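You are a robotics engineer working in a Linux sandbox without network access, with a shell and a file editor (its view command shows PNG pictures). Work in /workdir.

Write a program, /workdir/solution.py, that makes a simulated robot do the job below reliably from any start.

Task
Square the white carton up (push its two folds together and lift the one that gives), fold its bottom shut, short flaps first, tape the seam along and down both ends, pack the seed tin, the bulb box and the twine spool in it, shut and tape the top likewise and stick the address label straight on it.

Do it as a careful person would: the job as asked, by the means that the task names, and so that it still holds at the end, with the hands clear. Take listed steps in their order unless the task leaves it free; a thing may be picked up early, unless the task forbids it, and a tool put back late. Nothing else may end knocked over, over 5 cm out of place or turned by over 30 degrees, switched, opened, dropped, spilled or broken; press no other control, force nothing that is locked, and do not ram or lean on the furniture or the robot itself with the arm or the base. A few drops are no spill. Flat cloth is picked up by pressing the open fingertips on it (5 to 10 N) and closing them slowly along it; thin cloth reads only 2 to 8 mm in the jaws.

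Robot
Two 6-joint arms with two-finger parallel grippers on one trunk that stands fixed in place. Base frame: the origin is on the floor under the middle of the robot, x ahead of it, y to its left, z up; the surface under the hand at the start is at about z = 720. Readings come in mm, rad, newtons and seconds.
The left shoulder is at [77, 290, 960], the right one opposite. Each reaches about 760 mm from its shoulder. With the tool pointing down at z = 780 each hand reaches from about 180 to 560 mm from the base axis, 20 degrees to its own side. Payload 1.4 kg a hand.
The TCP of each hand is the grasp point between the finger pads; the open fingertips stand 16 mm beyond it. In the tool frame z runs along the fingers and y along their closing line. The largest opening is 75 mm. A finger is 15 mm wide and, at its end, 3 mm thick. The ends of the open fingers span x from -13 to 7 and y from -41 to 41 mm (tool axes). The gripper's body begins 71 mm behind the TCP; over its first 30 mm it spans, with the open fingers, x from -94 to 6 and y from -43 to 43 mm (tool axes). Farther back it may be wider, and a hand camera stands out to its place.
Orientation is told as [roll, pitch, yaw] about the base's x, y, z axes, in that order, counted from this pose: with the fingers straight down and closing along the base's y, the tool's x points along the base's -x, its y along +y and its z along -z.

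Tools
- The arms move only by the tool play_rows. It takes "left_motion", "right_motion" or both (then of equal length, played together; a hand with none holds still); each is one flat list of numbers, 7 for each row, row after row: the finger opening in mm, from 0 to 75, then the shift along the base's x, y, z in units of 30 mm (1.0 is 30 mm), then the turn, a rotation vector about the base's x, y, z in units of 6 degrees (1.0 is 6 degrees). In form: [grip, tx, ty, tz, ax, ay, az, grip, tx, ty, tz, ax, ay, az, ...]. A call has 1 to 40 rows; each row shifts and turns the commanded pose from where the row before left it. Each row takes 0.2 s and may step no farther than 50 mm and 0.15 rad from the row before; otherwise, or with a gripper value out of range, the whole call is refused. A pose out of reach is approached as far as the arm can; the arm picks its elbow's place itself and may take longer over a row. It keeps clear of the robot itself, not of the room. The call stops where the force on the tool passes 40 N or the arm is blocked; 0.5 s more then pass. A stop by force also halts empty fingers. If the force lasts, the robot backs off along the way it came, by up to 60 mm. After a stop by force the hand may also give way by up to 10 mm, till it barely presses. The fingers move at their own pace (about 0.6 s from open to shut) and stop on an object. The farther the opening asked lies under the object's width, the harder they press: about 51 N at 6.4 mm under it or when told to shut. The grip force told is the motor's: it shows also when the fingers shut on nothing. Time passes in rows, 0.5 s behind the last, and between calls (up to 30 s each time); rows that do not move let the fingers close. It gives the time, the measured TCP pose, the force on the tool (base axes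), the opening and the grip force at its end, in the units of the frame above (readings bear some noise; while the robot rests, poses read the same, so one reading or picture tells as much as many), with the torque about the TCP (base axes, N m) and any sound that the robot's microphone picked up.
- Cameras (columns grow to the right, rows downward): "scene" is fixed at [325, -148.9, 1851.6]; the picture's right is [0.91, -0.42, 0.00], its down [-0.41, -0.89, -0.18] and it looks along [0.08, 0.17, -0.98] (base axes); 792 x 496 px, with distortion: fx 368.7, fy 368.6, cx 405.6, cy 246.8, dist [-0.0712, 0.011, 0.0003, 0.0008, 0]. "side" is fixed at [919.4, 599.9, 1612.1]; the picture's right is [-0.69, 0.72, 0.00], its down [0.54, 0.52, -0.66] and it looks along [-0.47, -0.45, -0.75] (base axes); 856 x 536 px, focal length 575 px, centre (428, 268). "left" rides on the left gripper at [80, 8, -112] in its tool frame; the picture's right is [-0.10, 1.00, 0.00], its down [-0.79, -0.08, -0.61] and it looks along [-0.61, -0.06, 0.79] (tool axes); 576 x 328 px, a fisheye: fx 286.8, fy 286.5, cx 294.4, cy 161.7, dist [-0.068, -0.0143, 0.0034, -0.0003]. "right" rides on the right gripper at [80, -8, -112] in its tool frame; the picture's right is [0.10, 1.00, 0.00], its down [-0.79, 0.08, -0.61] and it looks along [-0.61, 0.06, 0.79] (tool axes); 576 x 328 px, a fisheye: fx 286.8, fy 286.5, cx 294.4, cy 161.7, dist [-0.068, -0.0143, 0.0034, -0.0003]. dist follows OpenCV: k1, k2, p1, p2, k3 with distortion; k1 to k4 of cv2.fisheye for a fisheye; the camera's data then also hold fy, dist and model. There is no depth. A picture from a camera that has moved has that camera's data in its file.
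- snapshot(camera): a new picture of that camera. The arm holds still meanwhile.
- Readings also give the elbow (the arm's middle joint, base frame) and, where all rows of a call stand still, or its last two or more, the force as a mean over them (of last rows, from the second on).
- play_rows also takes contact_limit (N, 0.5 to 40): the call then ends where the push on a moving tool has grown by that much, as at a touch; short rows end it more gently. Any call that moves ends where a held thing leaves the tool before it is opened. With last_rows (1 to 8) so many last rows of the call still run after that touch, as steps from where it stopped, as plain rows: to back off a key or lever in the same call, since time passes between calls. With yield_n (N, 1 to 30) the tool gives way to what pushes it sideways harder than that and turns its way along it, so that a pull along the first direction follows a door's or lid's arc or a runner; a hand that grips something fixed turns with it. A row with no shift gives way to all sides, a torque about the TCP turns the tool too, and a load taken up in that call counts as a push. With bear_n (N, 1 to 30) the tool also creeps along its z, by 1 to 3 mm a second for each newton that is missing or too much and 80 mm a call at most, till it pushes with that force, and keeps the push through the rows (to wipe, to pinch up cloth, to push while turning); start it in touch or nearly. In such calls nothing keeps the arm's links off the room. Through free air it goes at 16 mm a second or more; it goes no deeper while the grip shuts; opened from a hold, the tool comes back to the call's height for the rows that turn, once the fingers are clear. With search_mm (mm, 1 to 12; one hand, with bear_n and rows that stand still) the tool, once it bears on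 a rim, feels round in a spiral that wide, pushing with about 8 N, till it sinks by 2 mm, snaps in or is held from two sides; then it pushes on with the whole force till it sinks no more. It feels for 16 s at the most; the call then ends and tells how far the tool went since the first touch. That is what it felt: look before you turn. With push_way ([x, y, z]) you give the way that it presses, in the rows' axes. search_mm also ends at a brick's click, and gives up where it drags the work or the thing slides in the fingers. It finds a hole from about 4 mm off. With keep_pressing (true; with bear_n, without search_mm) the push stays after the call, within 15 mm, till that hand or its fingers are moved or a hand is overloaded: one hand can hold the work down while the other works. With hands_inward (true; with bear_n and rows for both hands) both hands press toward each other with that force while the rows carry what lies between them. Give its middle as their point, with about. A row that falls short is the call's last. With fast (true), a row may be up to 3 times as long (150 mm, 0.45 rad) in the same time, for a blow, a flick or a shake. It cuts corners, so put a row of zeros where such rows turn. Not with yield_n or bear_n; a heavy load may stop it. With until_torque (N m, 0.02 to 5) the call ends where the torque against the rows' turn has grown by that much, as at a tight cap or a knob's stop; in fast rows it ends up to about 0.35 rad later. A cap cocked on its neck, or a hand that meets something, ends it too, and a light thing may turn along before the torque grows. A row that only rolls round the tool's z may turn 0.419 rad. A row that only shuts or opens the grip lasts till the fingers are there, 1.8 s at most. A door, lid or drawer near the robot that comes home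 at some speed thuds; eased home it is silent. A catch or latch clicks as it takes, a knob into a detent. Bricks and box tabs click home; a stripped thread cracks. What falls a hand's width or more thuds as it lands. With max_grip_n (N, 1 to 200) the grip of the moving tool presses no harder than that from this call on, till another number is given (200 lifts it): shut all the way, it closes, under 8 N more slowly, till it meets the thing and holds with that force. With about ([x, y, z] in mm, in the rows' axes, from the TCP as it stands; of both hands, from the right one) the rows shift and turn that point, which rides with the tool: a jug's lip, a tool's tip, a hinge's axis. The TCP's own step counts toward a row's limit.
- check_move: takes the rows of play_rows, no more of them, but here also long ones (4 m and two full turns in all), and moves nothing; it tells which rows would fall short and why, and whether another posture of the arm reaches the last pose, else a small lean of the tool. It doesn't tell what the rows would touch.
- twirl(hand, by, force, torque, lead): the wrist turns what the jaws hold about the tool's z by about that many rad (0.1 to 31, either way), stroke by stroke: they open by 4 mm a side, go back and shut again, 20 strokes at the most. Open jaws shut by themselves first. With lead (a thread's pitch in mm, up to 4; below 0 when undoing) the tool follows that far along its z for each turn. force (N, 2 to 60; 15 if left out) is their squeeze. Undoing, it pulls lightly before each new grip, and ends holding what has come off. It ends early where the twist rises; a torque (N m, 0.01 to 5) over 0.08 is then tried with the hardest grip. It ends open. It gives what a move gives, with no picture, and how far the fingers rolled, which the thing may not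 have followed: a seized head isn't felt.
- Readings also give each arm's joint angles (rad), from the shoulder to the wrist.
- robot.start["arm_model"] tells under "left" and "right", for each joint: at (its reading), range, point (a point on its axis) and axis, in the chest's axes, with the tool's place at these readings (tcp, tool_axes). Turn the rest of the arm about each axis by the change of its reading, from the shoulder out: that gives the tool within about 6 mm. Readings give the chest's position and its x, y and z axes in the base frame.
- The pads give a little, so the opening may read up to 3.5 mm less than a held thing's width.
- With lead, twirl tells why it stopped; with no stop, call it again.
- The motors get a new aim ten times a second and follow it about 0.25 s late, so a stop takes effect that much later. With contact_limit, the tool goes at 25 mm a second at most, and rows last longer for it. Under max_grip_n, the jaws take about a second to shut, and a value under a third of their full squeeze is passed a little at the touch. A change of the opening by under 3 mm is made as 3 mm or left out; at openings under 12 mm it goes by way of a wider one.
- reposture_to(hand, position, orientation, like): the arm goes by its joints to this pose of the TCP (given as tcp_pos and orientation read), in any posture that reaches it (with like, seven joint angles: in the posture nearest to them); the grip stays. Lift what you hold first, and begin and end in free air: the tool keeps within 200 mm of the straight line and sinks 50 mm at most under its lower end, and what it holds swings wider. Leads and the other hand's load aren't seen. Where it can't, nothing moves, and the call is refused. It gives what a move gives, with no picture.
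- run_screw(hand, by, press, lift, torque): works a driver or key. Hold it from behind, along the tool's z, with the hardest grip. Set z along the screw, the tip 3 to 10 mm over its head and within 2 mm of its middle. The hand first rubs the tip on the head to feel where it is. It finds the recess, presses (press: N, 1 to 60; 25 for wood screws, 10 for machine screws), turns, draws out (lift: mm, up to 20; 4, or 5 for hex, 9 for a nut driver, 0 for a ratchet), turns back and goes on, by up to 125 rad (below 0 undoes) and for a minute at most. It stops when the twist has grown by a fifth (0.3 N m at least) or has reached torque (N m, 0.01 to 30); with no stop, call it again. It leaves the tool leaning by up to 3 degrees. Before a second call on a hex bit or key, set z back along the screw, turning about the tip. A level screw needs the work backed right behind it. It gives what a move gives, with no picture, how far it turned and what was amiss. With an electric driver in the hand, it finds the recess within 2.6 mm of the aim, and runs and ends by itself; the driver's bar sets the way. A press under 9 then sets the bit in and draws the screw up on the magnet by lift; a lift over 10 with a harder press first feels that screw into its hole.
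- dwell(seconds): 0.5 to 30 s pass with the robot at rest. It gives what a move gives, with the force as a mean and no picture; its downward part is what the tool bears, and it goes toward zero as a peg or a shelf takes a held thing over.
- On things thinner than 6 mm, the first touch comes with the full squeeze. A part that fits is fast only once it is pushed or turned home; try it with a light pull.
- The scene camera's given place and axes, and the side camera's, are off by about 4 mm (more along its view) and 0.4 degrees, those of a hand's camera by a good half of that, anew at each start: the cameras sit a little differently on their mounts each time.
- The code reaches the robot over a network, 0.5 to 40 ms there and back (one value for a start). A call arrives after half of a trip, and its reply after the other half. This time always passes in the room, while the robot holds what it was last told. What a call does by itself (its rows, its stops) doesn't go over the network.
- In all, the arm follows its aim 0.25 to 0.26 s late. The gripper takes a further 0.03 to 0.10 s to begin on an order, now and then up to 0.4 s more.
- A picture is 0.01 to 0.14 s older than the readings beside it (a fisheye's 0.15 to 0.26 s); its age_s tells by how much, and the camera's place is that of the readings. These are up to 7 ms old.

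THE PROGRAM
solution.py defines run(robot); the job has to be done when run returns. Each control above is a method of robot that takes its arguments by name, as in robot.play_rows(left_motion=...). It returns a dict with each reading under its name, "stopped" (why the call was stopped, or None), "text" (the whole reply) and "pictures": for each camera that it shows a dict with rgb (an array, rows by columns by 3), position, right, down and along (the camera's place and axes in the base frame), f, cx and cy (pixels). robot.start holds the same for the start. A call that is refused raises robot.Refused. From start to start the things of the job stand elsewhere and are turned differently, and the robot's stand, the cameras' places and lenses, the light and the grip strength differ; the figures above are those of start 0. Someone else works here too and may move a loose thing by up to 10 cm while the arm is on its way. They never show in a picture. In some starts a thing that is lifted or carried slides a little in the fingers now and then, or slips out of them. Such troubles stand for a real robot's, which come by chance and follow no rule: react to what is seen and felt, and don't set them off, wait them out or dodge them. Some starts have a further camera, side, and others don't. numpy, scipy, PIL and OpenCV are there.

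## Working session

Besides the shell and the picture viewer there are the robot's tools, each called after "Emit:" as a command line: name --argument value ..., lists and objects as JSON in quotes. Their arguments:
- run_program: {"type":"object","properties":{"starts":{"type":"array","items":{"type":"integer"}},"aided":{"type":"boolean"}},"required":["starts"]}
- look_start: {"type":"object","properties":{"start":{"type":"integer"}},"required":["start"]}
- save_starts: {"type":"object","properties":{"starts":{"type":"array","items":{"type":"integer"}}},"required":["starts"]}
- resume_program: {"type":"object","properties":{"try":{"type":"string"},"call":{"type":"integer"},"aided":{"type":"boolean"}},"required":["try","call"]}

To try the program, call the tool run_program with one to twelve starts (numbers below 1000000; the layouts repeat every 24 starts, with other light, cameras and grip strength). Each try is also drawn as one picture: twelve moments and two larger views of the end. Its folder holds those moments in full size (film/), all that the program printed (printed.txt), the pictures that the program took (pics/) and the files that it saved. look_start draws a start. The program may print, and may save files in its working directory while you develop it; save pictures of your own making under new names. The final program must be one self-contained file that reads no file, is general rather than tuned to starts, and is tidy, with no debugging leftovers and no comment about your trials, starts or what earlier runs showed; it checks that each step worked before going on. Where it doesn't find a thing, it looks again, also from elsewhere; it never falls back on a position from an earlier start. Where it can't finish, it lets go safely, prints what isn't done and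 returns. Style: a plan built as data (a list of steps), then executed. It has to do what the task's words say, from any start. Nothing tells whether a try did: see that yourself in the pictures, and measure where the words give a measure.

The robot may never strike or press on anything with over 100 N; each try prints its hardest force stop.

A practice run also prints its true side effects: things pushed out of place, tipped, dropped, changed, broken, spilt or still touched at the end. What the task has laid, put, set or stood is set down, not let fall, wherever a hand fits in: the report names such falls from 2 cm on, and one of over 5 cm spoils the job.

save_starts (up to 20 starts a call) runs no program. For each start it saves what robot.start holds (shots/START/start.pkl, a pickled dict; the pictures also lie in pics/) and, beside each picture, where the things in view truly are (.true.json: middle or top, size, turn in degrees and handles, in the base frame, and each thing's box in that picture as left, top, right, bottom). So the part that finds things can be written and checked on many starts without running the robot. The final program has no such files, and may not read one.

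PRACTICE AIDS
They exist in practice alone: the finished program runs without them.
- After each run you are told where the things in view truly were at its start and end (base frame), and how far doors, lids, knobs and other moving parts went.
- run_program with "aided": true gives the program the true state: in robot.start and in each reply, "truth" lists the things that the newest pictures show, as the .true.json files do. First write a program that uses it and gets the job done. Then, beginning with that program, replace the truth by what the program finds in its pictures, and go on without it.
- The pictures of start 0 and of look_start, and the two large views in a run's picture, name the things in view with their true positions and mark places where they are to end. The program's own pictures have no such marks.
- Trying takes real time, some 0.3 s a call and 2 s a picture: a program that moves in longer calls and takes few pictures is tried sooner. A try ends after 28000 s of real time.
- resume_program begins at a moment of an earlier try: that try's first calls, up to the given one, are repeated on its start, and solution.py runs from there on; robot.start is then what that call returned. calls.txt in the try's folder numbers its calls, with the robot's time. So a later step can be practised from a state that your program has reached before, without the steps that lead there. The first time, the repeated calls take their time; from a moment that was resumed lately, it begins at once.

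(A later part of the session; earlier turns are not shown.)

```bash
cd /workdir; head -c 29000 dev/src/55_steps.py
```

```text
# ---------------------------------------------------------------- the steps

# Where the carton stands for folding and taping, for turning over and for packing: there both arms reach best.
FOLDING, FLIPPING, PACKING = (485, 20, 44), (465, 0, 90), (450, -20, 108)
ELBOW_ROOM = block(np.eye(4), (300, 660), (-235, 250), (TABLE, TABLE + 60))
FLOOR = 6 - HEIGHT / 2


def pinch(carton, index, angle, along, heading, lean, up=40.0, out=0.0):
    """The fingers astride a flap."""
    return carton.flap(index, angle) @ tool((0, along, up), heading, lean) @ shift(z=-out)


def short_pinch(carton, arm, lean, out=0.0):
    """The fingers astride the short flap on the arm's own side."""
    return pinch(carton, 1 - arm.side, 0, 8 * arm.side, -90 * arm.side, lean, 50, out)


def flap_push(carton, index, angle, up, along, rest):
    """A point on a creased flap's outer face, and the push that holds the flap at that angle."""
    flap = carton.flap(index, angle)
    moment = (230, 320)[index % 2] * np.clip((angle - rest) / 29, 0, 1)
    return carry(flap, [3, along, up]), -flap[:3, 0] * moment / up


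def top_grasp(name, turn, tilt, lean=0.0, along=0.0):
    """The hand across the top of a thing, in the thing's frame."""
    return rz(turn) @ shift(along, 0, SIZES[name][2] - 17) @ rx(lean) @ tool((0, 0, 0), 0, tilt)


def gun_grasp(along, tilt, turn):
    """The hand across the gun's handle, in the gun's frame."""
    return shift(along, HANDLE) @ rz(turn) @ ry(180 - tilt)


CARRYING, TAPING = gun_grasp(-206, 15, 0), gun_grasp(-186, -5, 180)


def stuffing(name):
    """Balls that fill a thing's lower half."""
    if name == GUN:
        return moved(GUN_REST, GUN_SHAPE)
    x, y = np.array(SIZES[name][:2]) / (2.6 if name == SPOOL else 2) - 8
    return np.c_[cuboid((-x, x), (-y, y), [10]), np.full(9, 10)]


def between(start, end, part):
    return nudged(start, difference(start, end) * part)


class Job(Bench):
    """The steps of the job. Each looks first, may be begun anew, and raises Failed unless it has worked."""

    def __init__(self, robot):
        super().__init__(robot)
        self.gun_home = self.gun_park = self.gun_grasp = self.flat_goal = None
        self.weight = 1.7

    # ---- loose things

    def close_on(self, arm, name, grasp, width, force):
        """Come down on a thing from just above it, grip it and lift it."""
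        pose = self.things[name] @ grasp
        self.move({arm: pose @ shift(z=-42)}, speed=100)
        self.settle(arm, within=2.5)
        self.move({arm: pose}, speed=60)
        self.shut(force, arm)
        if abs(arm.width + 1 - width) > 5:
            raise Failed(f"the {name} is not in the fingers")
        del self.things[name]
        arm.held = moved(inverse(grasp), stuffing(name))
        arm.load = (4.0, carry(inverse(grasp), [-125, 42, 29])) if name == GUN else (0.8, Z * FINGERTIP)
        self.move({arm: shift(z=65) @ pose}, speed=70)

    def pick(self, arm, name, grasps):
        """Take a small thing, after a close look at it; tell by which of the grasps."""
        for _ in range(4):
            pose = self.things[name]
            grasp = arm.choose(grasps, lambda g: [pose @ g, shift(z=65) @ pose @ g], 75, self.obstacles(name), 7)
            self.go({arm: Order(pose @ grasp @ shift(22, 0, -105), 75)})
            seen = find_thing(self.glance(arm)[0], name)
            if seen is None:
                self.park(arm)
                self.see(name)
                continue
            turn = wrap(difference(pose, seen)[5], 180) * (name != SPOOL)
            self.things[name] = on_table(*seen[:2, 3], bearing(pose[:, 0]) + turn)
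            if norm((seen - pose)[:2, 3]) < 18 and abs(turn) < 8:
                self.close_on(arm, name, grasp, SIZES[name][1], 12)
                return grasp
        raise Failed(f"the {name} could not be taken")

    def set_down(self, arm, name, pose, grasp):
        hand = pose @ grasp
        self.go({arm: shift(z=65) @ hand}, 150)
        self.move({arm: shift(z=14) @ hand}, speed=80)
        arm.unload()
        self.move({arm: shift(z=-2) @ hand}, speed=25)
        self.move({arm: Order(grip=min(75, arm.width + 28)), "rows": 4}, {arm: shift(z=65) @ hand})
        self.things[name] = pose

    def shift_thing(self, arm, name, keep_free):
        """Move a small thing to a free place within easy reach."""
        old = self.things[name]
        grasp = self.pick(arm, name, [top_grasp(name, turn, tilt, lean) for lean, tilt, turn in product(
            (0, 8, -8, 18, -18), (0, 15, 30, 45), range(0, 360, 45 if name == SPOOL else 180))])
        places = [on_table(x, arm.side * y, yaw) for x in range(400, 500, 20) for y in range(280, 541, 20)
                  for yaw in (90, -90, 45, -135, 135, -45, 0, 180)]
        places.sort(key=lambda place: norm((place - old)[:2, 3]))
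        place = arm.choose(places, lambda p: [p @ grasp], 75, self.around() + keep_free, 22)
        self.set_down(arm, name, place, grasp)
        self.park(arm)
        self.see(name)

    def make_room(self, name):
        """Move a thing that lies in the way of the work, or too far off to be taken with the hand upright."""
        pose = self.see(name)
        reach = max(self.right.ease([shift(z=65) @ pose @ top_grasp(name, turn, tilt)], 75, FIXED)
                    for turn in (0, 180) for tilt in (-15, 10))
        if gap(moved(pose, stuffing(name)), [ELBOW_ROOM]) < 0 or reach < 4:
            self.shift_thing(self.right, name, [ELBOW_ROOM, self.flat_block(self.flat)])

    @staticmethod
    def flat_block(flat, swing=0):
        return block(flat, (-182 - swing, 182), (-128, 128), (0, 60))

    # ---- the tape gun

    def take_gun(self, grasp):
        pose, grasp = self.see(GUN), GUN_REST @ grasp
        self.go({self.left: Order(pose @ grasp @ shift(z=-85), 60)})
        self.close_on(self.left, GUN, grasp, 22, 200)

    def choose_places(self):
        """Where to square the carton, and where to lay the gun so that the hand can take it either way round."""
        self.flat_goal = self.right.choose(
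            [on_table(530, y, -90) for y in range(30, 121, 10)], lambda flat: [hook(flat, 192, 0, 17)], 70,
            self.around(GUN, SPOOL) + [block(self.things[FEEDER] @ shift(-70, -40), (-59, 59), (-60, 60), (0, 75))], 12)
        keep_free = [self.flat_block(self.flat), self.flat_block(self.flat_goal, 55)]
        places = [on_table(x, y, yaw) @ shift(195, -HANDLE) for y in range(420, 581, 20)
                  for x in range(380, 541, 20) for yaw in (-60, -45, -75, -30)]
        places = [p for p in places if carry(p, [-125, 42, 0])[1] < 540
                  and self.left.ease([p @ shift(z=z) @ g for z in (29, 94) for g in (CARRYING, TAPING)], 60, FIXED) > 8]
        for without in ((GUN,), (GUN, SPOOL)):
            rooms = [gap(moved(p, stuffing(GUN)), keep_free + self.around(*without)) for p in places]
            self.gun_park = places[np.argmax(np.minimum(rooms, 45))]
            if max(rooms) > 25:
                break
        if SPOOL in without:
            self.shift_thing(self.left, SPOOL, keep_free + solids(GUN, self.gun_park))

    def park_gun(self):
        self.gun_home = self.things[GUN] if self.gun_home is None else self.gun_home
        self.take_gun(CARRYING)
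        self.set_down(self.left, GUN, self.gun_park, GUN_REST @ CARRYING)
        self.park()

    def return_gun(self):
        self.take_gun(CARRYING)
        blocks = self.around() + (self.carton.panels() if self.carton else [])
        home = self.left.choose([shift(y=y) @ self.gun_home for y in (0, 15, 30)],
                                lambda p: [p @ GUN_REST @ CARRYING], 50, blocks, 10)
        self.set_down(self.left, GUN, home, GUN_REST @ CARRYING)
        self.park()
        off = difference(*(pose @ shift(-141, 50) for pose in (self.gun_home, self.see(GUN))))
        if norm(off[:2]) > 42 or abs(off[5]) > 20:
            raise Failed("the tape gun is not back in its place")

    # ---- opening the carton

    def slide(self, start, end, spots, height, inward, tilt, force):
        """Slide what lies at one pose to another, with the shut fingertips pressed on two spots of it."""
        def hands(part, up=0.0, press=0.0, drag=0.0):
            here, ahead = between(start, end, part), between(start, end, part + 0.01)
            return {arm: Order(tool(carry(here, spot) + (height + up) * Z, -arm.side * inward, tilt), 0,
                               press * (drag * unit(carry(ahead, spot) - carry(here, spot)) - Z))
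                    for arm, spot in zip(self.arms, spots)}
        self.go(hands(0, 70))
        self.move(hands(0, 15), {**hands(0, 0, force), "speed": 25})
        self.move(*(hands(part, 0, force, 0.35) for part in (0.01, 0.25, 0.5, 0.75, 1)), speed=40)
        self.move(hands(1), hands(1, 60))
        self.park()

    def place_flat(self):
        rim = np.c_[FLAT_POINTS[~FLAT_LINES], np.zeros((~FLAT_LINES).sum())]
        for stroke in range(7):
            flat = self.see_flat()
            off = difference(flat, self.flat_goal)
            if norm(off[:2]) < 9 and abs(off[5]) < 4:
                return
            turn = np.clip(off[5], -55, 55)

            def room(*poses):
                return min(gap(moved(between(a, b, part), rim), self.around())
                           for a, b in zip(poses, poses[1:]) for part in np.linspace(0.1, 1, 10))
            yaw, goal = bearing(flat[:, 0]), self.flat_goal[:2, 3]
            ends = [on_table(x, y, yaw + part * turn) for part in (1, 0.3) for x, y in
                    [goal, *product((500, 470, 440), goal[1] + np.array([0, 30, -30, 60]))]]
            end = max(ends, key=lambda pose: min(12, room(flat, pose, self.flat_goal)))
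            spots = [carry(rz(-yaw - difference(flat, end)[5] / 2), [0, 95 * arm.side, 0]) for arm in self.arms]
            self.slide(flat, end, spots, 8, 28, 25, 4 + stroke / 2)
        raise Failed("the flat carton would not slide to its place")

    def square_up(self):
        """Hold the lower layer down, push the fold that gives toward the other and lift it to well past square."""
        left, right = self.arms
        flat = self.see_flat()
        inward = -flat[:3, 0]
        right.point = np.array([0, -35, FINGERTIP])

        def pin(y, z):
            return flat @ tool((-70, y, z), 90, 32, -90)

        def lifted(angle, force):
            tilt = np.interp(angle, [0, 30, 90, 140], [17, 30, 40, 50])
            return {right: Order(hook(flat, 28 + 150 * cos(angle), 150 * sin(angle) - angle / 10, tilt), push=force * inward)}
        self.go({left: Order(pin(-140, 100), 0), right: Order(hook(flat, 192, 100, 17), 70)})
        self.move({left: pin(-140, 30), right: hook(flat, 192, 30, 17)},
                  {left: pin(-135, 7.5), right: hook(flat, 192, 8, 17), "speed": 50})
        self.settle(left)
        self.move({left: pin(-118, 7.5)}, speed=15)
        self.move({left: Order(pin(-118, 4), push=-12 * Z), right: Order(hook(flat, 190, 1, 17), push=-2 * Z), "rows": 4})
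        self.move({left: Order(pin(-118, 4), push=-16 * Z - 2 * inward),
                   right: Order(hook(flat, 176, 1, 17), push=6 * inward - Z), "rows": 6})
        self.move(lifted(7, 5), lifted(18, 5), speed=25)
        self.move(lifted(32, 4), lifted(50, 3), speed=40)
        self.move(*(lifted(angle, 2) for angle in (72, 95, 117, 139)), speed=70)
        self.move(*(lifted(angle, 0) for angle in (123, 107, 91, 75)), speed=70)
        self.move({right: shift(z=80) @ right.goal}, {left: pin(-135, 15), "speed": 60}, {left: pin(-160, 70)})
        right.unload()
        self.carton = Carton(flat @ shift(-75, 0, 1.5) @ rx(90) @ rz(180) @ rz(79) @ shift(-WIDTH / 2) @ rz(-79), 79)
        self.park()
        if self.see_carton().corner < 60:
            raise Failed("the carton did not open")

    def grip_short_flaps(self, carton, leans):
        self.go({arm: Order(short_pinch(carton, arm, leans[arm], 48), 40) for arm in self.arms})
        self.move({arm: short_pinch(carton, arm, leans[arm]) for arm in self.arms}, speed=60)
        self.shut(25, *self.arms)
        self.check_flaps(*self.arms)
        for arm in self.arms:
            arm.load = (self.weight / 2, Z * 100)

    @staticmethod
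    def check_flaps(*arms):
        if any(not 0.8 < arm.width < 9 for arm in arms):
            raise Failed("a flap is not in the fingers")

    def bring(self, poses, leans, speed=55.0):
        self.move(*({arm: short_pinch(Carton(pose), arm, leans[arm]) for arm in self.arms} for pose in poses), speed=speed)
        self.carton = self.carton._replace(pose=poses[-1])

    def release_short_flaps(self, pose, leans):
        for arm in self.arms:
            arm.unload()
        self.bring([pose], leans, 30)
        self.move({**{arm: Order(grip=50) for arm in self.arms}, "rows": 3},
                  {arm: short_pinch(Carton(pose), arm, leans[arm], 48) for arm in self.arms})
        self.park()

    def stand_up(self):
        """Tip the lying carton onto its top flaps, by its short bottom flaps."""
        lying = self.see_carton()
        foot = lying.wall(LEFT)[:3, 3]
        start, end = on_table(*foot[:2], bearing(lying.pose[:, 0])), on_table(465, 10, 90)

        def tipped(angle, up=6):
            return between(start, end, angle / 90) @ shift(z=76 * cos(angle) + 127 * sin(angle) + up) @ rx(angle - 90)
        leans = dict.fromkeys(self.arms, -30)
        self.grip_short_flaps(lying, leans)
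        self.bring([tipped(angle) for angle in (0, 15, 30, 48)] + [tipped(48, 0)], leans)
        for arm in self.arms:
            leans[arm] = 20
            self.move({arm: Order(grip=25), "rows": 3}, {arm: short_pinch(Carton(tipped(48, 0)), arm, 20)}, speed=100)
            self.shut(25, arm)
        self.bring([tipped(angle) for angle in (60, 75, 90)], leans)
        self.release_short_flaps(tipped(90, -1), leans)
        self.see_carton(corner=87)

    def turn(self, place):
        """Take the standing carton to a place by its short flaps."""
        for _ in range(5):
            carton = self.see_carton()
            goal = shift(*place[:2], carton.pose[2, 3]) @ rz(place[2])
            off = difference(carton.pose, goal)
            if norm(off[:2]) < 16 and abs(off[5]) < 4:
                return
            for part in (1, 0.6, 0.35):
                way = [shift(z=6) @ between(carton.pose, goal, part * step) for step in np.linspace(0, 1, 6)]

                def path(arm, lean):
                    return [short_pinch(Carton(pose), arm, lean, out) for pose in way for out in (0, 40)]
                leans = {arm: arm.choose((20, 32, 8, 44, -5, 55, -18, -30), lambda lean: path(arm, lean), 40, FIXED + self.around())
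                         for arm in self.arms}
                if min(arm.ease(path(arm, leans[arm]), 40, FIXED) for arm in self.arms) > 5:
                    break
            self.grip_short_flaps(carton, leans)
            self.bring(way, leans)
            self.release_short_flaps(shift(z=-6) @ way[-1], leans)
        raise Failed("the carton would not come to its place")

    # ---- folding

    def roll_flap(self, arm, index, grips, peak, rest, out):
        """Crease a flap by turning it between the finger pads, which loads the carton with no push."""
        carton, start = self.carton, self.carton.flaps[index]

        def hand(grip, angle, out=0.0):
            return pinch(carton, index, angle, *grip, out)
        grip = arm.choose(grips, lambda g: [hand(g, start, out), hand(g, start), hand(g, peak / 2), hand(g, peak),
                                            hand(g, rest, out)], 24, FIXED + self.around(), 9)
        self.go({arm: Order(hand(grip, start, out), 40)})
        self.move({arm: hand(grip, start)}, speed=60)
        self.shut(40, arm)
        self.check_flaps(arm)
        self.move(*({arm: Order(hand(grip, angle), push=-1.5 * Z)} for angle in np.linspace(start, peak, 5)[1:]), speed=65)
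        self.move({arm: hand(grip, (peak + rest) / 2)}, {arm: hand(grip, rest)}, {arm: Order(grip=22), "rows": 3},
                  {arm: hand(grip, rest, out)}, speed=85)
        self.carton = carton.folded({index: rest})

    def crease_short_flaps(self):
        self.turn(FOLDING)
        for index, along, heading, leans in ((FAR, -10, -90, (35, 45, 25)), (NEAR, 0, 90, (25, 35, 15))):
            if self.carton.flaps[index] < 12:
                self.roll_flap(self.left, index, [(along, heading, lean, 40) for lean in leans], 47, 22, 55)
        self.park()
        if min(self.see_carton().flaps[:4:2]) < 10:
            raise Failed("a short flap took no crease")

    def fold_short_flaps(self):
        """Press both short flaps down, hold them with the open left hand, and lay the right long flap over them."""
        left, right = self.arms
        carton = self.see_carton()
        heading = bearing(carton.pose[:, 0])

        def near(angle, up=0.0):
            point, push = flap_push(carton, NEAR, angle, 45, -5, 22)
            return Order(tool(point + up * Z, heading + 5, 55), 0, push)

        def far(angle, reach=58, press=0.0, up=0.0):
            point, push = flap_push(carton, FAR, angle, reach, 5, 22)
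            return Order(tool(point + up * Z, heading - 90, 32) @ shift(y=-39), 75, push - press * Z)
        left.point = np.array([0, 39, FINGERTIP])
        self.go({left: far(5, up=35), right: near(0, 50)})
        self.move({left: far(5), right: near(0)})
        self.move(*({left: far(a), right: near(b)} for a, b in ((22, 22), (35, 40), (50, 60), (58, 80), (62, 98))), speed=50)
        self.move({left: far(75, 62)}, {left: far(85, 67)}, {left: far(96, 67)}, speed=40)
        left.unload()
        self.move({left: far(96, 67, 3.5), right: near(70).to}, {right: shift(*-110 * carton.pose[:3, 0]) @ near(70, 30).to})
        self.carton = carton.folded({FAR: 88, NEAR: 88})
        self.roll_flap(right, RIGHT, [(-70, 90, lean, 40) for lean in (70, 62, 54, 46)], 62, 32, 70)
        self.move({left: left.goal @ shift(z=-60)}, {left: shift(z=50) @ left.goal @ shift(z=-60)})
        self.park()
        flaps = self.see_carton().flaps
        if min(flaps[FAR], flaps[NEAR]) < 65 or flaps[RIGHT] < 18:
            raise Failed("the short flaps did not stay down")

    def fold_long_flaps(self):
        """Crease the left long flap, then press both flat from either side, so that they stay as a low roof."""
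        if self.see_carton().flaps[LEFT] < 22:
            self.roll_flap(self.right, LEFT, [(72, -90, lean, 48) for lean in (70, 62, 54, 46)], 70, 36, 90)
            self.park()
        carton = self.see_carton()
        if carton.flaps[LEFT] < 22:
            raise Failed("the left long flap took no crease")
        heading = bearing(carton.pose[:, 0])

        def hands(angle, up=0.0, share=1.0):
            orders = {}
            for arm, index, along, turn, tilt in ((self.left, LEFT, -20, -90, 50), (self.right, RIGHT, 5, 0, 55)):
                point, push = flap_push(carton, index, angle, 55, along, 25)
                orders[arm] = Order(tool(point + up * Z, heading + turn, tilt), 0, share * push)
            return orders
        self.go(hands(10, 50))
        self.move(hands(10), *({**hands(angle), "speed": 40} for angle in (30, 42, 55, 68, 80, 95)))
        self.move(*(hands(angle, share=0) for angle in (70, 50, 30)), hands(30, 50, 0))
        self.carton = carton.folded({LEFT: 45, RIGHT: 45})
        self.park()
        if min(self.see_carton().flaps[1:4:2]) < 37:
            raise Failed("the long flaps spring up too far")

    # ---- taping

    def roller(self, along, up, pitch, push=(0, 0), speed=40.0):
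        """A leg that takes the gun's roller to a place in the plane of the seam, its handle ahead and raised."""
        seam = self.carton.seam
        gun = seam @ shift(along, 3, up - 11) @ ry(-pitch) @ rz(180) @ rx(90)
        return {self.left: Order(gun @ self.gun_grasp, push=push[0] * seam[:3, 0] + push[1] * Z), "rows": 2, "speed": speed}

    def run_out(self):
        """Roll the tape on to the far end and down it, and cut it off. The roller goes round the edge out of touch."""
        at, down, back = self.roller, (0, -5.5), (-5, 0)
        self.move(at(57, 12, 45, down), at(101, 12, 25, down))
        self.move(at(101, 14, 25), at(123, 14, 20))
        self.move(at(123, -6, 20))
        self.move(at(117, -6, 20, back, 20))
        self.move(at(117, -55, 20, back))
        self.heard = ""
        self.move(*(at(117, -52, pitch, (-4, 0)) for pitch in (35, 48, 60)))
        self.move(at(157, -45, 60), at(157, 80, 55, speed=100))

    def first_strip(self):
        """Squeeze the roof flat between the right hand's fingers, and tape its far half down."""
        seam, at = self.carton.seam, self.roller

        def astride(angle, force, up=0.0):
            hand = seam @ tool((-80, 0, 60 * cos(angle) + 2 + up), 0, 55)
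            return {self.right: Order(hand, min(75, 154 - 120 * sin(angle)), -force * Z)}
        self.go(astride(30, 0, 50))
        self.move(astride(30, 0, 15))
        self.move(*map(astride, range(40, 91, 10), (1, 3, 6, 9, 11, 13)), speed=30)
        if self.right.tip[2] > seam[2, 3] + 12:
            raise Failed("the long flaps do not shut")
        self.glimpse({LEFT: 90, RIGHT: 90})
        self.go({self.left: at(17, 60, 45)[self.left]}, 150)
        self.move(at(17, 22, 45), at(17, 12, 45, (0, -5.5), 15))
        self.run_out()
        self.move({self.right: shift(z=45) @ self.right.goal})

    def whole_strip(self):
        """Hold the carton down beside the seam, and tape from the near end over the seam to the far end."""
        at, on, down = self.roller, (5, 0), (0, -5.5)
        hold = self.carton.seam @ tool((-55, -60, 1), 48, 75)
        self.go({self.right: Order(shift(z=35) @ hold, 0)})
        self.move({self.right: Order(hold, push=-15 * Z)}, speed=25)
        self.glimpse({})
        self.go({self.left: at(-137, 70, 70)[self.left]}, 150)
        self.move(at(-132, -45, 75, speed=100), at(-117, -45, 75, on, 15))
        self.move(at(-117, 0, 75, on))
        self.move(at(-121, 0, 75), at(-121, 18, 70))
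        self.move(at(-83, 18, 50))
        self.move(at(-83, 12, 50, down))
        self.move(at(-47, 12, 45, down))
        self.run_out()
        self.move({self.right: shift(z=50) @ hold})

    def tape(self):
        self.take_gun(TAPING)
        self.gun_grasp = TAPING
        self.left.point = inverse(self.gun_grasp)[:3, 3]
        self.see_carton()
        self.first_strip()
        self.whole_strip()
        self.left.point = Z * FINGERTIP
        self.set_down(self.left, GUN, self.gun_park, GUN_REST @ self.gun_grasp)
        self.park()
        if min(self.see_carton().flaps[1:4:2]) < 80:
            raise Failed("the tape does not hold")

    def glimpse(self, flaps):
        guess = self.carton.folded(flaps)
        self.carton = find_carton(self.scene(), guess, self.shapes()) or guess

    # ---- turning over and packing

    def line_up(self):
        """Slide the carton round on its top flaps until its ends face the two arms."""
        for _ in range(4):
            seam = self.see_carton().seam
            goal = shift(*FLIPPING[:2], seam[2, 3]) @ rz(FLIPPING[2])
            off = difference(seam, goal)
            if norm(off[:2]) < 20 and abs(off[5]) < 6:
                return
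            self.slide(seam, goal, [(85, 40, 0), (-85, -40, 0)], 1, 40, 32, 4)
            self.carton = self.carton._replace(pose=shift(z=-HEIGHT / 2) @ goal)
        raise Failed("the carton would not slide round")

    def turn_over(self):
        """Lift the carton between two fingertips on its ends, and roll it upright with them."""
        carton = self.see_carton()

        def hands(up, roll, force=0.0, apart=0.0):
            walls = {arm: shift(z=up) @ carton.wall(1 - arm.side) for arm in self.arms}
            return {arm: Order(wall @ shift(1.5 + apart, -4 * arm.side, -25) @ rx(-45 * arm.side)
                               @ tool((0, 0, 0), 180, 71 - apart / 2, arm.side * (165 - roll)), 0, -force * wall[:3, 0])
                    for arm, wall in walls.items()}
        self.go(hands(60, 0, apart=55))
        self.move(hands(0, 0, apart=20), {**hands(0, 0), "speed": 30}, {**hands(0, 0, 7), "rows": 4})
        for arm in self.arms:
            arm.load = (self.weight / 2, arm.point)
        self.move(hands(50, 0, 7), speed=50)
        self.move(*(hands(up, roll, 7) for up, roll in ((55, 30), (50, 60), (40, 90), (28, 135), (10, 184))), speed=70)
        self.move(hands(-27, 184, 7), speed=40)
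        for arm in self.arms:
            arm.unload()
        self.move({**hands(-27, 184), "rows": 3}, hands(10, 175, apart=45))
        self.carton = Carton(shift(z=2 - FLAP) @ carton.pose, 90, (0,) * 4 + (90,) * 4)
        self.park()
        self.see_carton()

    def lower_into(self, arm, name, grasp, floor, across, lean):
        """Take a thing in through the middle of the opening and set it down at one side, with the hand leaning."""
        def hand(up, across, lean):
            return floor @ shift(0, across, up + SIZES[name][1] / 2 * abs(sin(lean))) @ rx(lean) @ grasp
        entry = arm.choose((0, 8, -8, 14, -14), lambda a: [hand(190, a, a), hand(100, 2 * a, a)], 60, FIXED, 8)
        way = [hand(195, entry, entry), hand(100, 1.5 * entry, (entry + lean) / 2), hand(42, across, lean)]
        self.go({arm: way[0]}, 170)
        self.settle(arm, within=3)
        self.move({arm: way[1]}, {arm: way[2]}, {arm: hand(10, across, lean)}, speed=60)
        arm.unload()
        self.move({arm: Order(hand(0, across, lean), push=-1.0 * Z)}, speed=25)
        self.move({arm: Order(hand(0, across, lean), arm.width + 9), "rows": 4})
        self.move({arm: way[2]}, {arm: way[1]}, {arm: way[0]}, speed=90)
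        self.park(arm)

    def pack_box(self, name, across, lean):
        """Pack the tin or the bulb box lengthwise, toward the carton's left end."""
        self.turn(PACKING)
        self.see(name)
        # The hand is nearly as long as the carton; its tilt and the place of the grip shift the thing toward one end.
        options = [(turn, tilt, along) for tilt, along in ((-18, 12), (-8, 20), (0, 26), (10, 30)) for turn in (0, 180)]
        grasps = [top_grasp(name, turn, tilt, 0, along) for turn, tilt, along in options]
        grasp = self.pick(self.right, name, grasps)
        turn, tilt, along = next(option for option, g in zip(options, grasps) if g is grasp)
        floor = self.carton.pose @ rz(180) @ shift(7 + 1.85 * tilt - along, 0, FLOOR)
        self.lower_into(self.right, name, rz(-turn) @ grasp, floor, across, lean)
        self.weight += 0.8

    def pack_spool(self):
        self.turn(FOLDING)
        self.see(SPOOL)
        grasp = self.pick(self.left, SPOOL, [top_grasp(SPOOL, turn, -20) for turn in range(0, 360, 15)])
        floor = self.carton.pose @ shift(-48, 0, FLOOR)
        self.lower_into(self.left, SPOOL, rz(180 - bearing(grasp[:, 0])) @ grasp, floor, -12, -8)
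        self.weight += 0.8

    # ---- the label

    def stick_label(self):
        left, right = self.arms
        goal = self.see_carton().seam @ shift(0, -30, 1.5)
        label = self.see(LABEL) @ shift(z=SIZES[LABEL][2])

        def hand(frame, grip, back=0.0, up=0.0, steeper=0.0):
            pitch, heading, roll = grip
            return frame @ shift(-46, 0, up) @ ry(pitch + steeper) @ tool((0, 0, 0), heading, 90, roll) @ shift(z=-back)
        grips = list(product((20, 28, 36, 44), (0, 20, -20, 40, -40), (-90, 90)))
        grip = right.choose(grips, lambda g: [hand(label @ shift(-35), g), hand(label, g), hand(label, g, up=90),
                                              hand(goal, g, up=70), hand(goal @ shift(-40), g, up=4)],
                            24, FIXED + self.around(LABEL, FEEDER), 10)
        self.go({right: Order(hand(label @ shift(-45), grip, up=50), 24)})
        self.move({right: hand(label @ shift(-35), grip)})
        self.settle(right, within=2)
        self.move({right: hand(label, grip)}, speed=30)
        self.shut(20, right)
        self.move({right: hand(label, grip, up=50), "speed": 30}, {right: hand(label, grip, up=110)}, speed=60)
        del self.things[LABEL]
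        self.go({right: hand(goal @ shift(10), grip, up=100)}, 120)
        self.move({right: hand(goal @ shift(11), grip, up=55)}, speed=60)
        self.move({right: hand(goal @ shift(4), grip, up=25)}, {right: hand(goal, grip, up=4)}, speed=30)

        def dab(along, up, force=0.0):
            return {left: Order(goal @ tool((along, 10, up), -105, 28), 0, -force * Z), "speed": 20 if force else 100}
        self.go({left: dab(38, 60)[left]})
        self.move(dab(38, 15), dab(38, 0, 4))
        self.move(dab(38, 20), dab(-3, 15), dab(-3, 0, 7))
        self.move({right: Order(hand(goal, grip, up=7), 8), "rows": 3}, {right: hand(goal @ shift(-40), grip, up=7)}, speed=20)
        self.move({right: hand(goal @ shift(-60), grip, up=50)})
        self.park(right)
    
```

```bash
cd /workdir; tail -c +28900 dev/src/55_steps.py; cat dev/src/30_flat.py dev/src/35_things.py
```

```text
ed=20)
        self.move({right: hand(goal @ shift(-60), grip, up=50)})
        self.park(right)
        self.move(dab(-3, 20), dab(-40, 15), dab(-40, 0, 5))
        self.move(dab(-40, 60))
        self.park()


def hook(flat, x, z, tilt):
    """The open hand over the flat carton, with the tip of the finger behind the fold at x and z."""
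    return flat @ tool((x, -40, z), 180, tilt, -90) @ shift(y=35)


def closing(end):
    return [(f"crease the short {end} flaps", Job.crease_short_flaps),
            (f"fold the short {end} flaps", Job.fold_short_flaps),
            (f"fold the long {end} flaps", Job.fold_long_flaps),
            (f"tape the {end}", Job.tape)]


PLAN = [
    ("calibrate the arms", Job.calibrate_arms),
    ("find the things", Job.survey),
    ("make room beside the bulb box", Job.make_room, BULBS),
    ("make room beside the seed tin", Job.make_room, TIN),
    ("choose the working places", Job.choose_places),
    ("lay the tape gun ready", Job.park_gun),
    ("slide the flat carton to its place", Job.place_flat),
    ("square the carton up", Job.square_up),
    ("stand it bottom up", Job.stand_up),
    *closing("bottom"),
    ("line the carton up", Job.line_up),
    ("turn it over", Job.turn_over),
    ("pack the seed tin", Job.pack_box, TIN, 42, 18),
    ("pack the bulb box", Job.pack_box, BULBS, -24, -5),
    ("pack the twine spool", Job.pack_spool),
    *closing("top"),
    ("stick the label on", Job.stick_label),
    ("put the tape gun back", Job.return_gun),
]
# ---------------------------------------------------------------- the flat carton, and calibration on it
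# Its frame: x from the fold that stays on the table to the fold that gives, y toward the top flaps.

def flat_features():
    """Points on the flat carton's outline and dark lines: place, outward normal, is it a line."""
    lines = [((-180, -42), (-180, 42), -X, 0), ((180.3, -45), (180.3, 45), X, 0), ((-31, -40), (-31, 40), X, 1)]
    for s in (1, -1):
        lines += [((-172, s * 122.6), (-38, s * 122.6), s * Y, 0), ((-24, s * 126.7), (172, s * 126.7), s * Y, 0),
                  ((-176.9, s * 54), (-176.9, s * 118), -X, 0), ((177, s * 56), (177, s * 122), X, 0),
                  ((-31.1, s * 56), (-31.1, s * 118), X, 1),
                  ((-170, s * 46.8), (-40, s * 46.8), Y, 1), ((-20, s * 50.7), (170, s * 50.7), Y, 1)]
    rows = []
    for start, end, normal, dark in lines:
        for x, y in np.linspace(start, end, int(norm(np.subtract(end, start)) / 7)):
            rows.append([x, y, np.interp(x, [-180, -30], [7, 12.3]), *normal, dark])
    rows = np.array(rows)
    return rows[:, :3], rows[:, 3:6], rows[:, 6] > 0


FLAT_POINTS, FLAT_NORMALS, FLAT_LINES = flat_features()
FLAT_SLOTS = FLAT_LINES & (abs(FLAT_POINTS[:, 1]) > 55)


def match_flat(picture, camera, flat, reach):
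    """Where the flat carton's features show, within some pixels of where they are expected."""
    points, outward = carry(flat, FLAT_POINTS), FLAT_NORMALS @ flat[:3, :3].T
    values, pixels, normals, usable = picture.profiles(points, np.cross(outward, Z), outward, reach + 3, camera)
    strength = np.where(FLAT_LINES[:, None], (values[:, 24:] + values[:, :-24]) / 2 - values[:, 12:-12],
                        values[:, 10:-14] - values[:, 14:-10])
    best = strength.argmax(1)
    found = usable & (strength.max(1) > 2.5) & (best > 0) & (best < strength.shape[1] - 1)
    if reach > 6 or not picture.fisheye:
        found &= ~FLAT_LINES | FLAT_SLOTS
    else:   # a cut edge that faces the camera shows its thickness
        found &= FLAT_LINES | (((camera[:3, 3] - points) * outward).sum(1) < 0) | (FLAT_NORMALS[:, 1] != 0)
    return FLAT_POINTS[found], pixels[np.arange(len(best)), best + 12][found], normals[found]


def fit_flat(picture, poses, start, reaches):
    """Fit numbers from which poses() makes the camera's and the flat carton's pose."""
    for reach in reaches:
        points, pixels, normals = match_flat(picture, *poses(start), reach)

        def misfit(x):
            camera, flat = poses(x)
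            return np.r_[((picture.project(carry(flat, points), camera) - pixels) * normals).sum(1),
                         (x - start) * reach / 300]
        fit = least_squares(misfit, start, loss="cauchy", f_scale=reach / 6, max_nfev=15)
        start = fit.x
    return fit, int((abs(fit.fun[:-len(start)]) < 0.8).sum())


def find_flat(picture):
    """The flat carton's pose in a picture from above, or None."""
    xs, ys = np.arange(50, 900, 4.0), np.arange(-520, 520, 4.0)
    view = picture.colours(grid(shift(z=TABLE + 10), xs, ys)).min(2).astype(np.float32)
    view = cv2.GaussianBlur(np.log(view + 20), (0, 0), 0.8)
    slopes = [cv2.Sobel(view, -1, *order) / 8 for order in ((1, 0), (0, 1))]
    damping = np.hypot(*slopes) + 0.04
    layers = [slope / damping for slope in slopes] + [np.clip(4 * (cv2.medianBlur(view, 5) - view), 0, 0.5)]
    best = (-np.inf,)
    for yaw in range(-180, 180, 2):
        cells = np.round(carry(rz(yaw), FLAT_POINTS)[:, :2] / 4).astype(int) + 56
        weights = np.c_[-carry(rz(yaw), FLAT_NORMALS)[:, :2] * ~FLAT_LINES[:, None], 3 * FLAT_SLOTS]
        score = 0
        for layer, weight in zip(layers, weights.T):
            kernel = np.zeros((113, 113), np.float32)
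            np.add.at(kernel, (cells[:, 1], cells[:, 0]), weight)
            score = score + cv2.filter2D(layer, -1, kernel)
        row, column = np.unravel_index(score.argmax(), score.shape)
        best = max(best, (score.max(), xs[column], ys[row], yaw))
    fit, count = fit_flat(picture, lambda x: (picture.pose, on_table(*x)), np.array(best[1:]), (5, 3, 2))
    return on_table(*fit.x) if count > 90 else None


def locate_camera(picture, flat):
    """A hand camera's true pose from its view of the flat carton, and the weight of each direction; or None."""
    best = (0, None)
    for lean in [(0, 0)] + [(x, y) for x in (-4, 0, 4) for y in (-4, 0, 4) if x or y]:
        fit, count = fit_flat(picture, lambda x: (nudged(picture.pose, x), flat), np.array([0, 0, 0, *lean, 0.0]),
                              (28, 20, 12, 8, 5, 3, 2))
        if count > best[0]:
            best = count, fit
        if count > 150:
            break
    count, fit = best
    if count < 100:
        return None
    spread = inverse(fit.jac.T @ fit.jac) + np.diag([0.6, 0.6, 0.6, 0.15, 0.15, 0.15]) ** 2
    return nudged(picture.pose, fit.x), np.linalg.cholesky(inverse(spread)).T


def fingertip_pixels(arm, picture, backdrop):
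    """Where the tips of the open fingers show against the brightest backdrop seen."""
    tips = []
    for tip in ([6, -39.3, 15], [6, 39.3, 15]):
        u, v = picture.project(tip, arm.mount).astype(int)
        patch = cv2.resize(backdrop[v - 25:v + 45, u - 30:u + 30], None, fx=4, fy=4, interpolation=cv2.INTER_CUBIC)
        labels, _ = ndimage.label(patch < np.percentile(patch, [4, 60]).mean())
        rows, columns = np.nonzero(labels == np.bincount(labels[labels > 0]).argmax())
        end = rows < rows.min() + 12
        tips.append((tip, np.array([u - 30, v - 25]) + (np.array([columns[end].mean(), rows.min()]) - 1.5) / 4))
    return tips


def calibrate(arm, views, flat):
    """Fit the arm's errors to its camera's views (picture, joint angles) of the flat carton."""
    backdrop = np.max([picture.grey for picture, _ in views], 0)
    usable = ndimage.binary_erosion(backdrop > 0.55 * np.percentile(backdrop, 85), iterations=2).astype(np.uint8)
    lens = views[0][0]
    tips = fingertip_pixels(arm, lens, backdrop)
    usual = np.array([1, 1, 1, 3, 3, 3, 12, 12, 8, 2.5, 2.5, 2.5, 0.3, 0.3, 0.3])
    sights = []

    def misfit(errors):
        mount = nudged(arm.mount, errors[9:])
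        return np.concatenate([errors / usual] + [(lens.project(tip, mount) - pixel) / 0.7 for tip, pixel in tips]
                              + [weight @ difference(seen, arm.camera_pose(bent, errors))
                                 for bent, seen, weight in sights])
    for picture, bent in views:
        picture.usable, picture.pose = usable, arm.camera_pose(bent)
        found = locate_camera(picture, flat)
        if found:
            sights.append((bent, *found))
            arm.errors = least_squares(misfit, arm.errors, loss="soft_l1", f_scale=2).x
    return len(sights) >= 5 and np.median(abs(misfit(arm.errors))) < 2
# ---------------------------------------------------------------- the loose things
# A thing's frame lies on the table under its middle, x along its length.

TIN, BULBS, SPOOL, FEEDER, LABEL, GUN = "seed tin", "bulb box", "twine spool", "feeder", "label", "tape gun"
SIZES = {TIN: (95, 56, 28), BULBS: (105, 55, 40), SPOOL: (52, 52, 40), FEEDER: (118, 120, 75), LABEL: (114, 76, 75)}
GUN_REST = shift(z=29)
COMPASS = np.array([(cos(a), sin(a)) for a in range(0, 360, 10)])
WORKTOP = grid(shift(z=TABLE), np.arange(230, 900, 10.0), np.arange(-740, 740, 10.0))

# Tests on red, green and blue, taken relative to the table's.
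TINTS = {
    TIN: lambda r, g, b: (g > 1.14 * r) & (g > 1.14 * b) & (g > 0.2),
    BULBS: lambda r, g, b: (b > 1.25 * g) & (r > 1.08 * g) & (b > r) & (b > 0.2),
    SPOOL: lambda r, g, b: (r > 1.33 * b) & (g > 0.74 * r) & (g > 1.15 * b) & (r > 0.3),
    LABEL: lambda r, g, b: (b > 1.3) & (b > 0.8 * r),
    GUN: lambda r, g, b: (r > 2.1 * g) & (b > 0.62 * g) & (r > 0.3),
}


def cuboid(xs, ys, zs):
    return np.array([(x, y, z) for x in np.linspace(*xs, 3) for y in np.linspace(*ys, 3) for z in zs])


def ring(x, y, z, radius):
    return np.c_[radius * COMPASS + (x, y), np.full(len(COMPASS), z)]


def outline(name):
    """Points that span the coloured part of a thing."""
    if name == GUN:
        return np.vstack([ring(*HUB[:2], 55, 37), cuboid((-294, -200), (HANDLE - 10.5, HANDLE + 10.5), (13, 45))])
    length, width, height = SIZES[name]
    if name == SPOOL:
        return np.vstack([ring(0, 0, z, width / 2) for z in (0, height)])
    return cuboid((-length / 2, length / 2), (-width / 2, width / 2), (height * (name == LABEL), height))


def solids(name, pose):
    """A thing on the table as blocks."""
    if name == GUN:
        return [block(pose, (-296, -160), (HANDLE - 12, HANDLE + 12), (0, 46)), block(pose, (-70, 13), (-13, 45), (0, 58)),
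                *(block(pose @ shift(*HUB) @ rz(a), (-55, 55), (-23, 23), (0, 58)) for a in (0, 45, 90, 135))]
    length, width, height = SIZES[name]
    return [block(pose, (-length / 2, length / 2), (-width / 2, width / 2), ((height - 1) * (name == LABEL), height))]


def balanced(picture):
    """The picture's red, green and blue relative to the table's."""
    colours = picture.colours(WORKTOP[20:-20, 15:-15]).reshape(-1, 3)
    return np.moveaxis(picture.rgb / np.median(colours[colours.min(1) > 25], 0), 2, 0)


def patches(picture, name):
    """The largest patches of a thing's colour that lie over the table: their pixels, and about where they are."""
    mask = TINTS[name](*balanced(picture))
    mask = ndimage.binary_propagation(ndimage.binary_erosion(mask), np.ones((3, 3)), mask)
    table = WORKTOP.reshape(-1, 3)
    seen = picture.project(table + 30 * Z)
    scale = picture.focal[0] / (picture.pose[2, 3] - TABLE - 30)
    labels, _ = ndimage.label(ndimage.distance_transform_edt(~mask) <= 1 + 22 * scale * (name == GUN))
    labels *= mask
    areas = np.bincount(labels[mask], minlength=1) / scale ** 2
    for label in np.flatnonzero((areas > 900) & (areas < 20000)):
        pixels = np.argwhere(labels == label)[:, ::-1]
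        distances = norm(seen - pixels.mean(0), axis=1)
        if distances.min() < 12 * scale:
            yield pixels, table[distances.argmin()]


def find_thing(picture, name):
    """A thing's pose from the hull of its coloured patch, or None."""
    points, best = outline(name), (2.0 if name == LABEL else 3.5, None)
    for pixels, place in patches(picture, name):
        hull = (pixels @ COMPASS.T).max(0)
        scale = norm(picture.pose[:3, 3] - place) / picture.focal[0]

        def pose(x):
            return on_table(*x[:3]) @ shift(*-points.mean(0)[:2])

        def misfit(x):
            return np.r_[((picture.project(carry(pose(x), points)) @ COMPASS.T).max(0) - hull) * scale + x[3], x[3]]
        for yaw in range(0, 360 if name == GUN else 180, 60):
            fit = least_squares(misfit, [*place[:2], yaw, 0], loss="soft_l1", f_scale=2, max_nfev=25)
            best = min(best, (np.sqrt(np.mean(fit.fun ** 2)), pose(fit.x)), key=lambda pair: pair[0])
    find_thing.last = best[0]
    return best[1]


def find_label(picture):
    """The label on the feeder, x from its free end to the end that has the dark feeder round it; or None."""
    label = find_thing(picture, LABEL)
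    if label is None:
        return None
    rim = shift(z=SIZES[FEEDER][2]), np.arange(62, 82, 4), np.arange(-50, 51, 10)
    return min((label @ rz(turn) for turn in (0, 180)), key=lambda pose: picture.colours(carry(pose, grid(*rim))).mean())


def find_board(picture, flat):
    """The instruction board that leans behind the work, as blocks."""
    points = grid(shift(z=TABLE), np.arange(620, 1000, 4.0), np.arange(-500, 500, 4.0))
    inside = (abs(carry(inverse(flat), points))[..., :2] < [192, 139]).all(-1)
    bright = (read_at(balanced(picture).min(0), picture.project(points)) > 1.25) & ~inside
    labels, count = ndimage.label(ndimage.binary_opening(ndimage.binary_fill_holes(bright), iterations=2))
    if not count:
        return []
    board = labels == np.bincount(labels[labels > 0]).argmax()
    x, y = points[board.any(1), board.argmax(1)[board.any(1)], :2].T
    line = least_squares(lambda k: np.polyval(k, y) - x, [0, np.median(x)], loss="cauchy", f_scale=4)
    y = y[abs(line.fun) < 60]
    foot = on_table(line.x[1], 0, -np.degrees(np.arctan(line.x[0])))
    return [block(foot @ ry(25), (0, 150), (y.min(), y.max()), (0, 300))]
```

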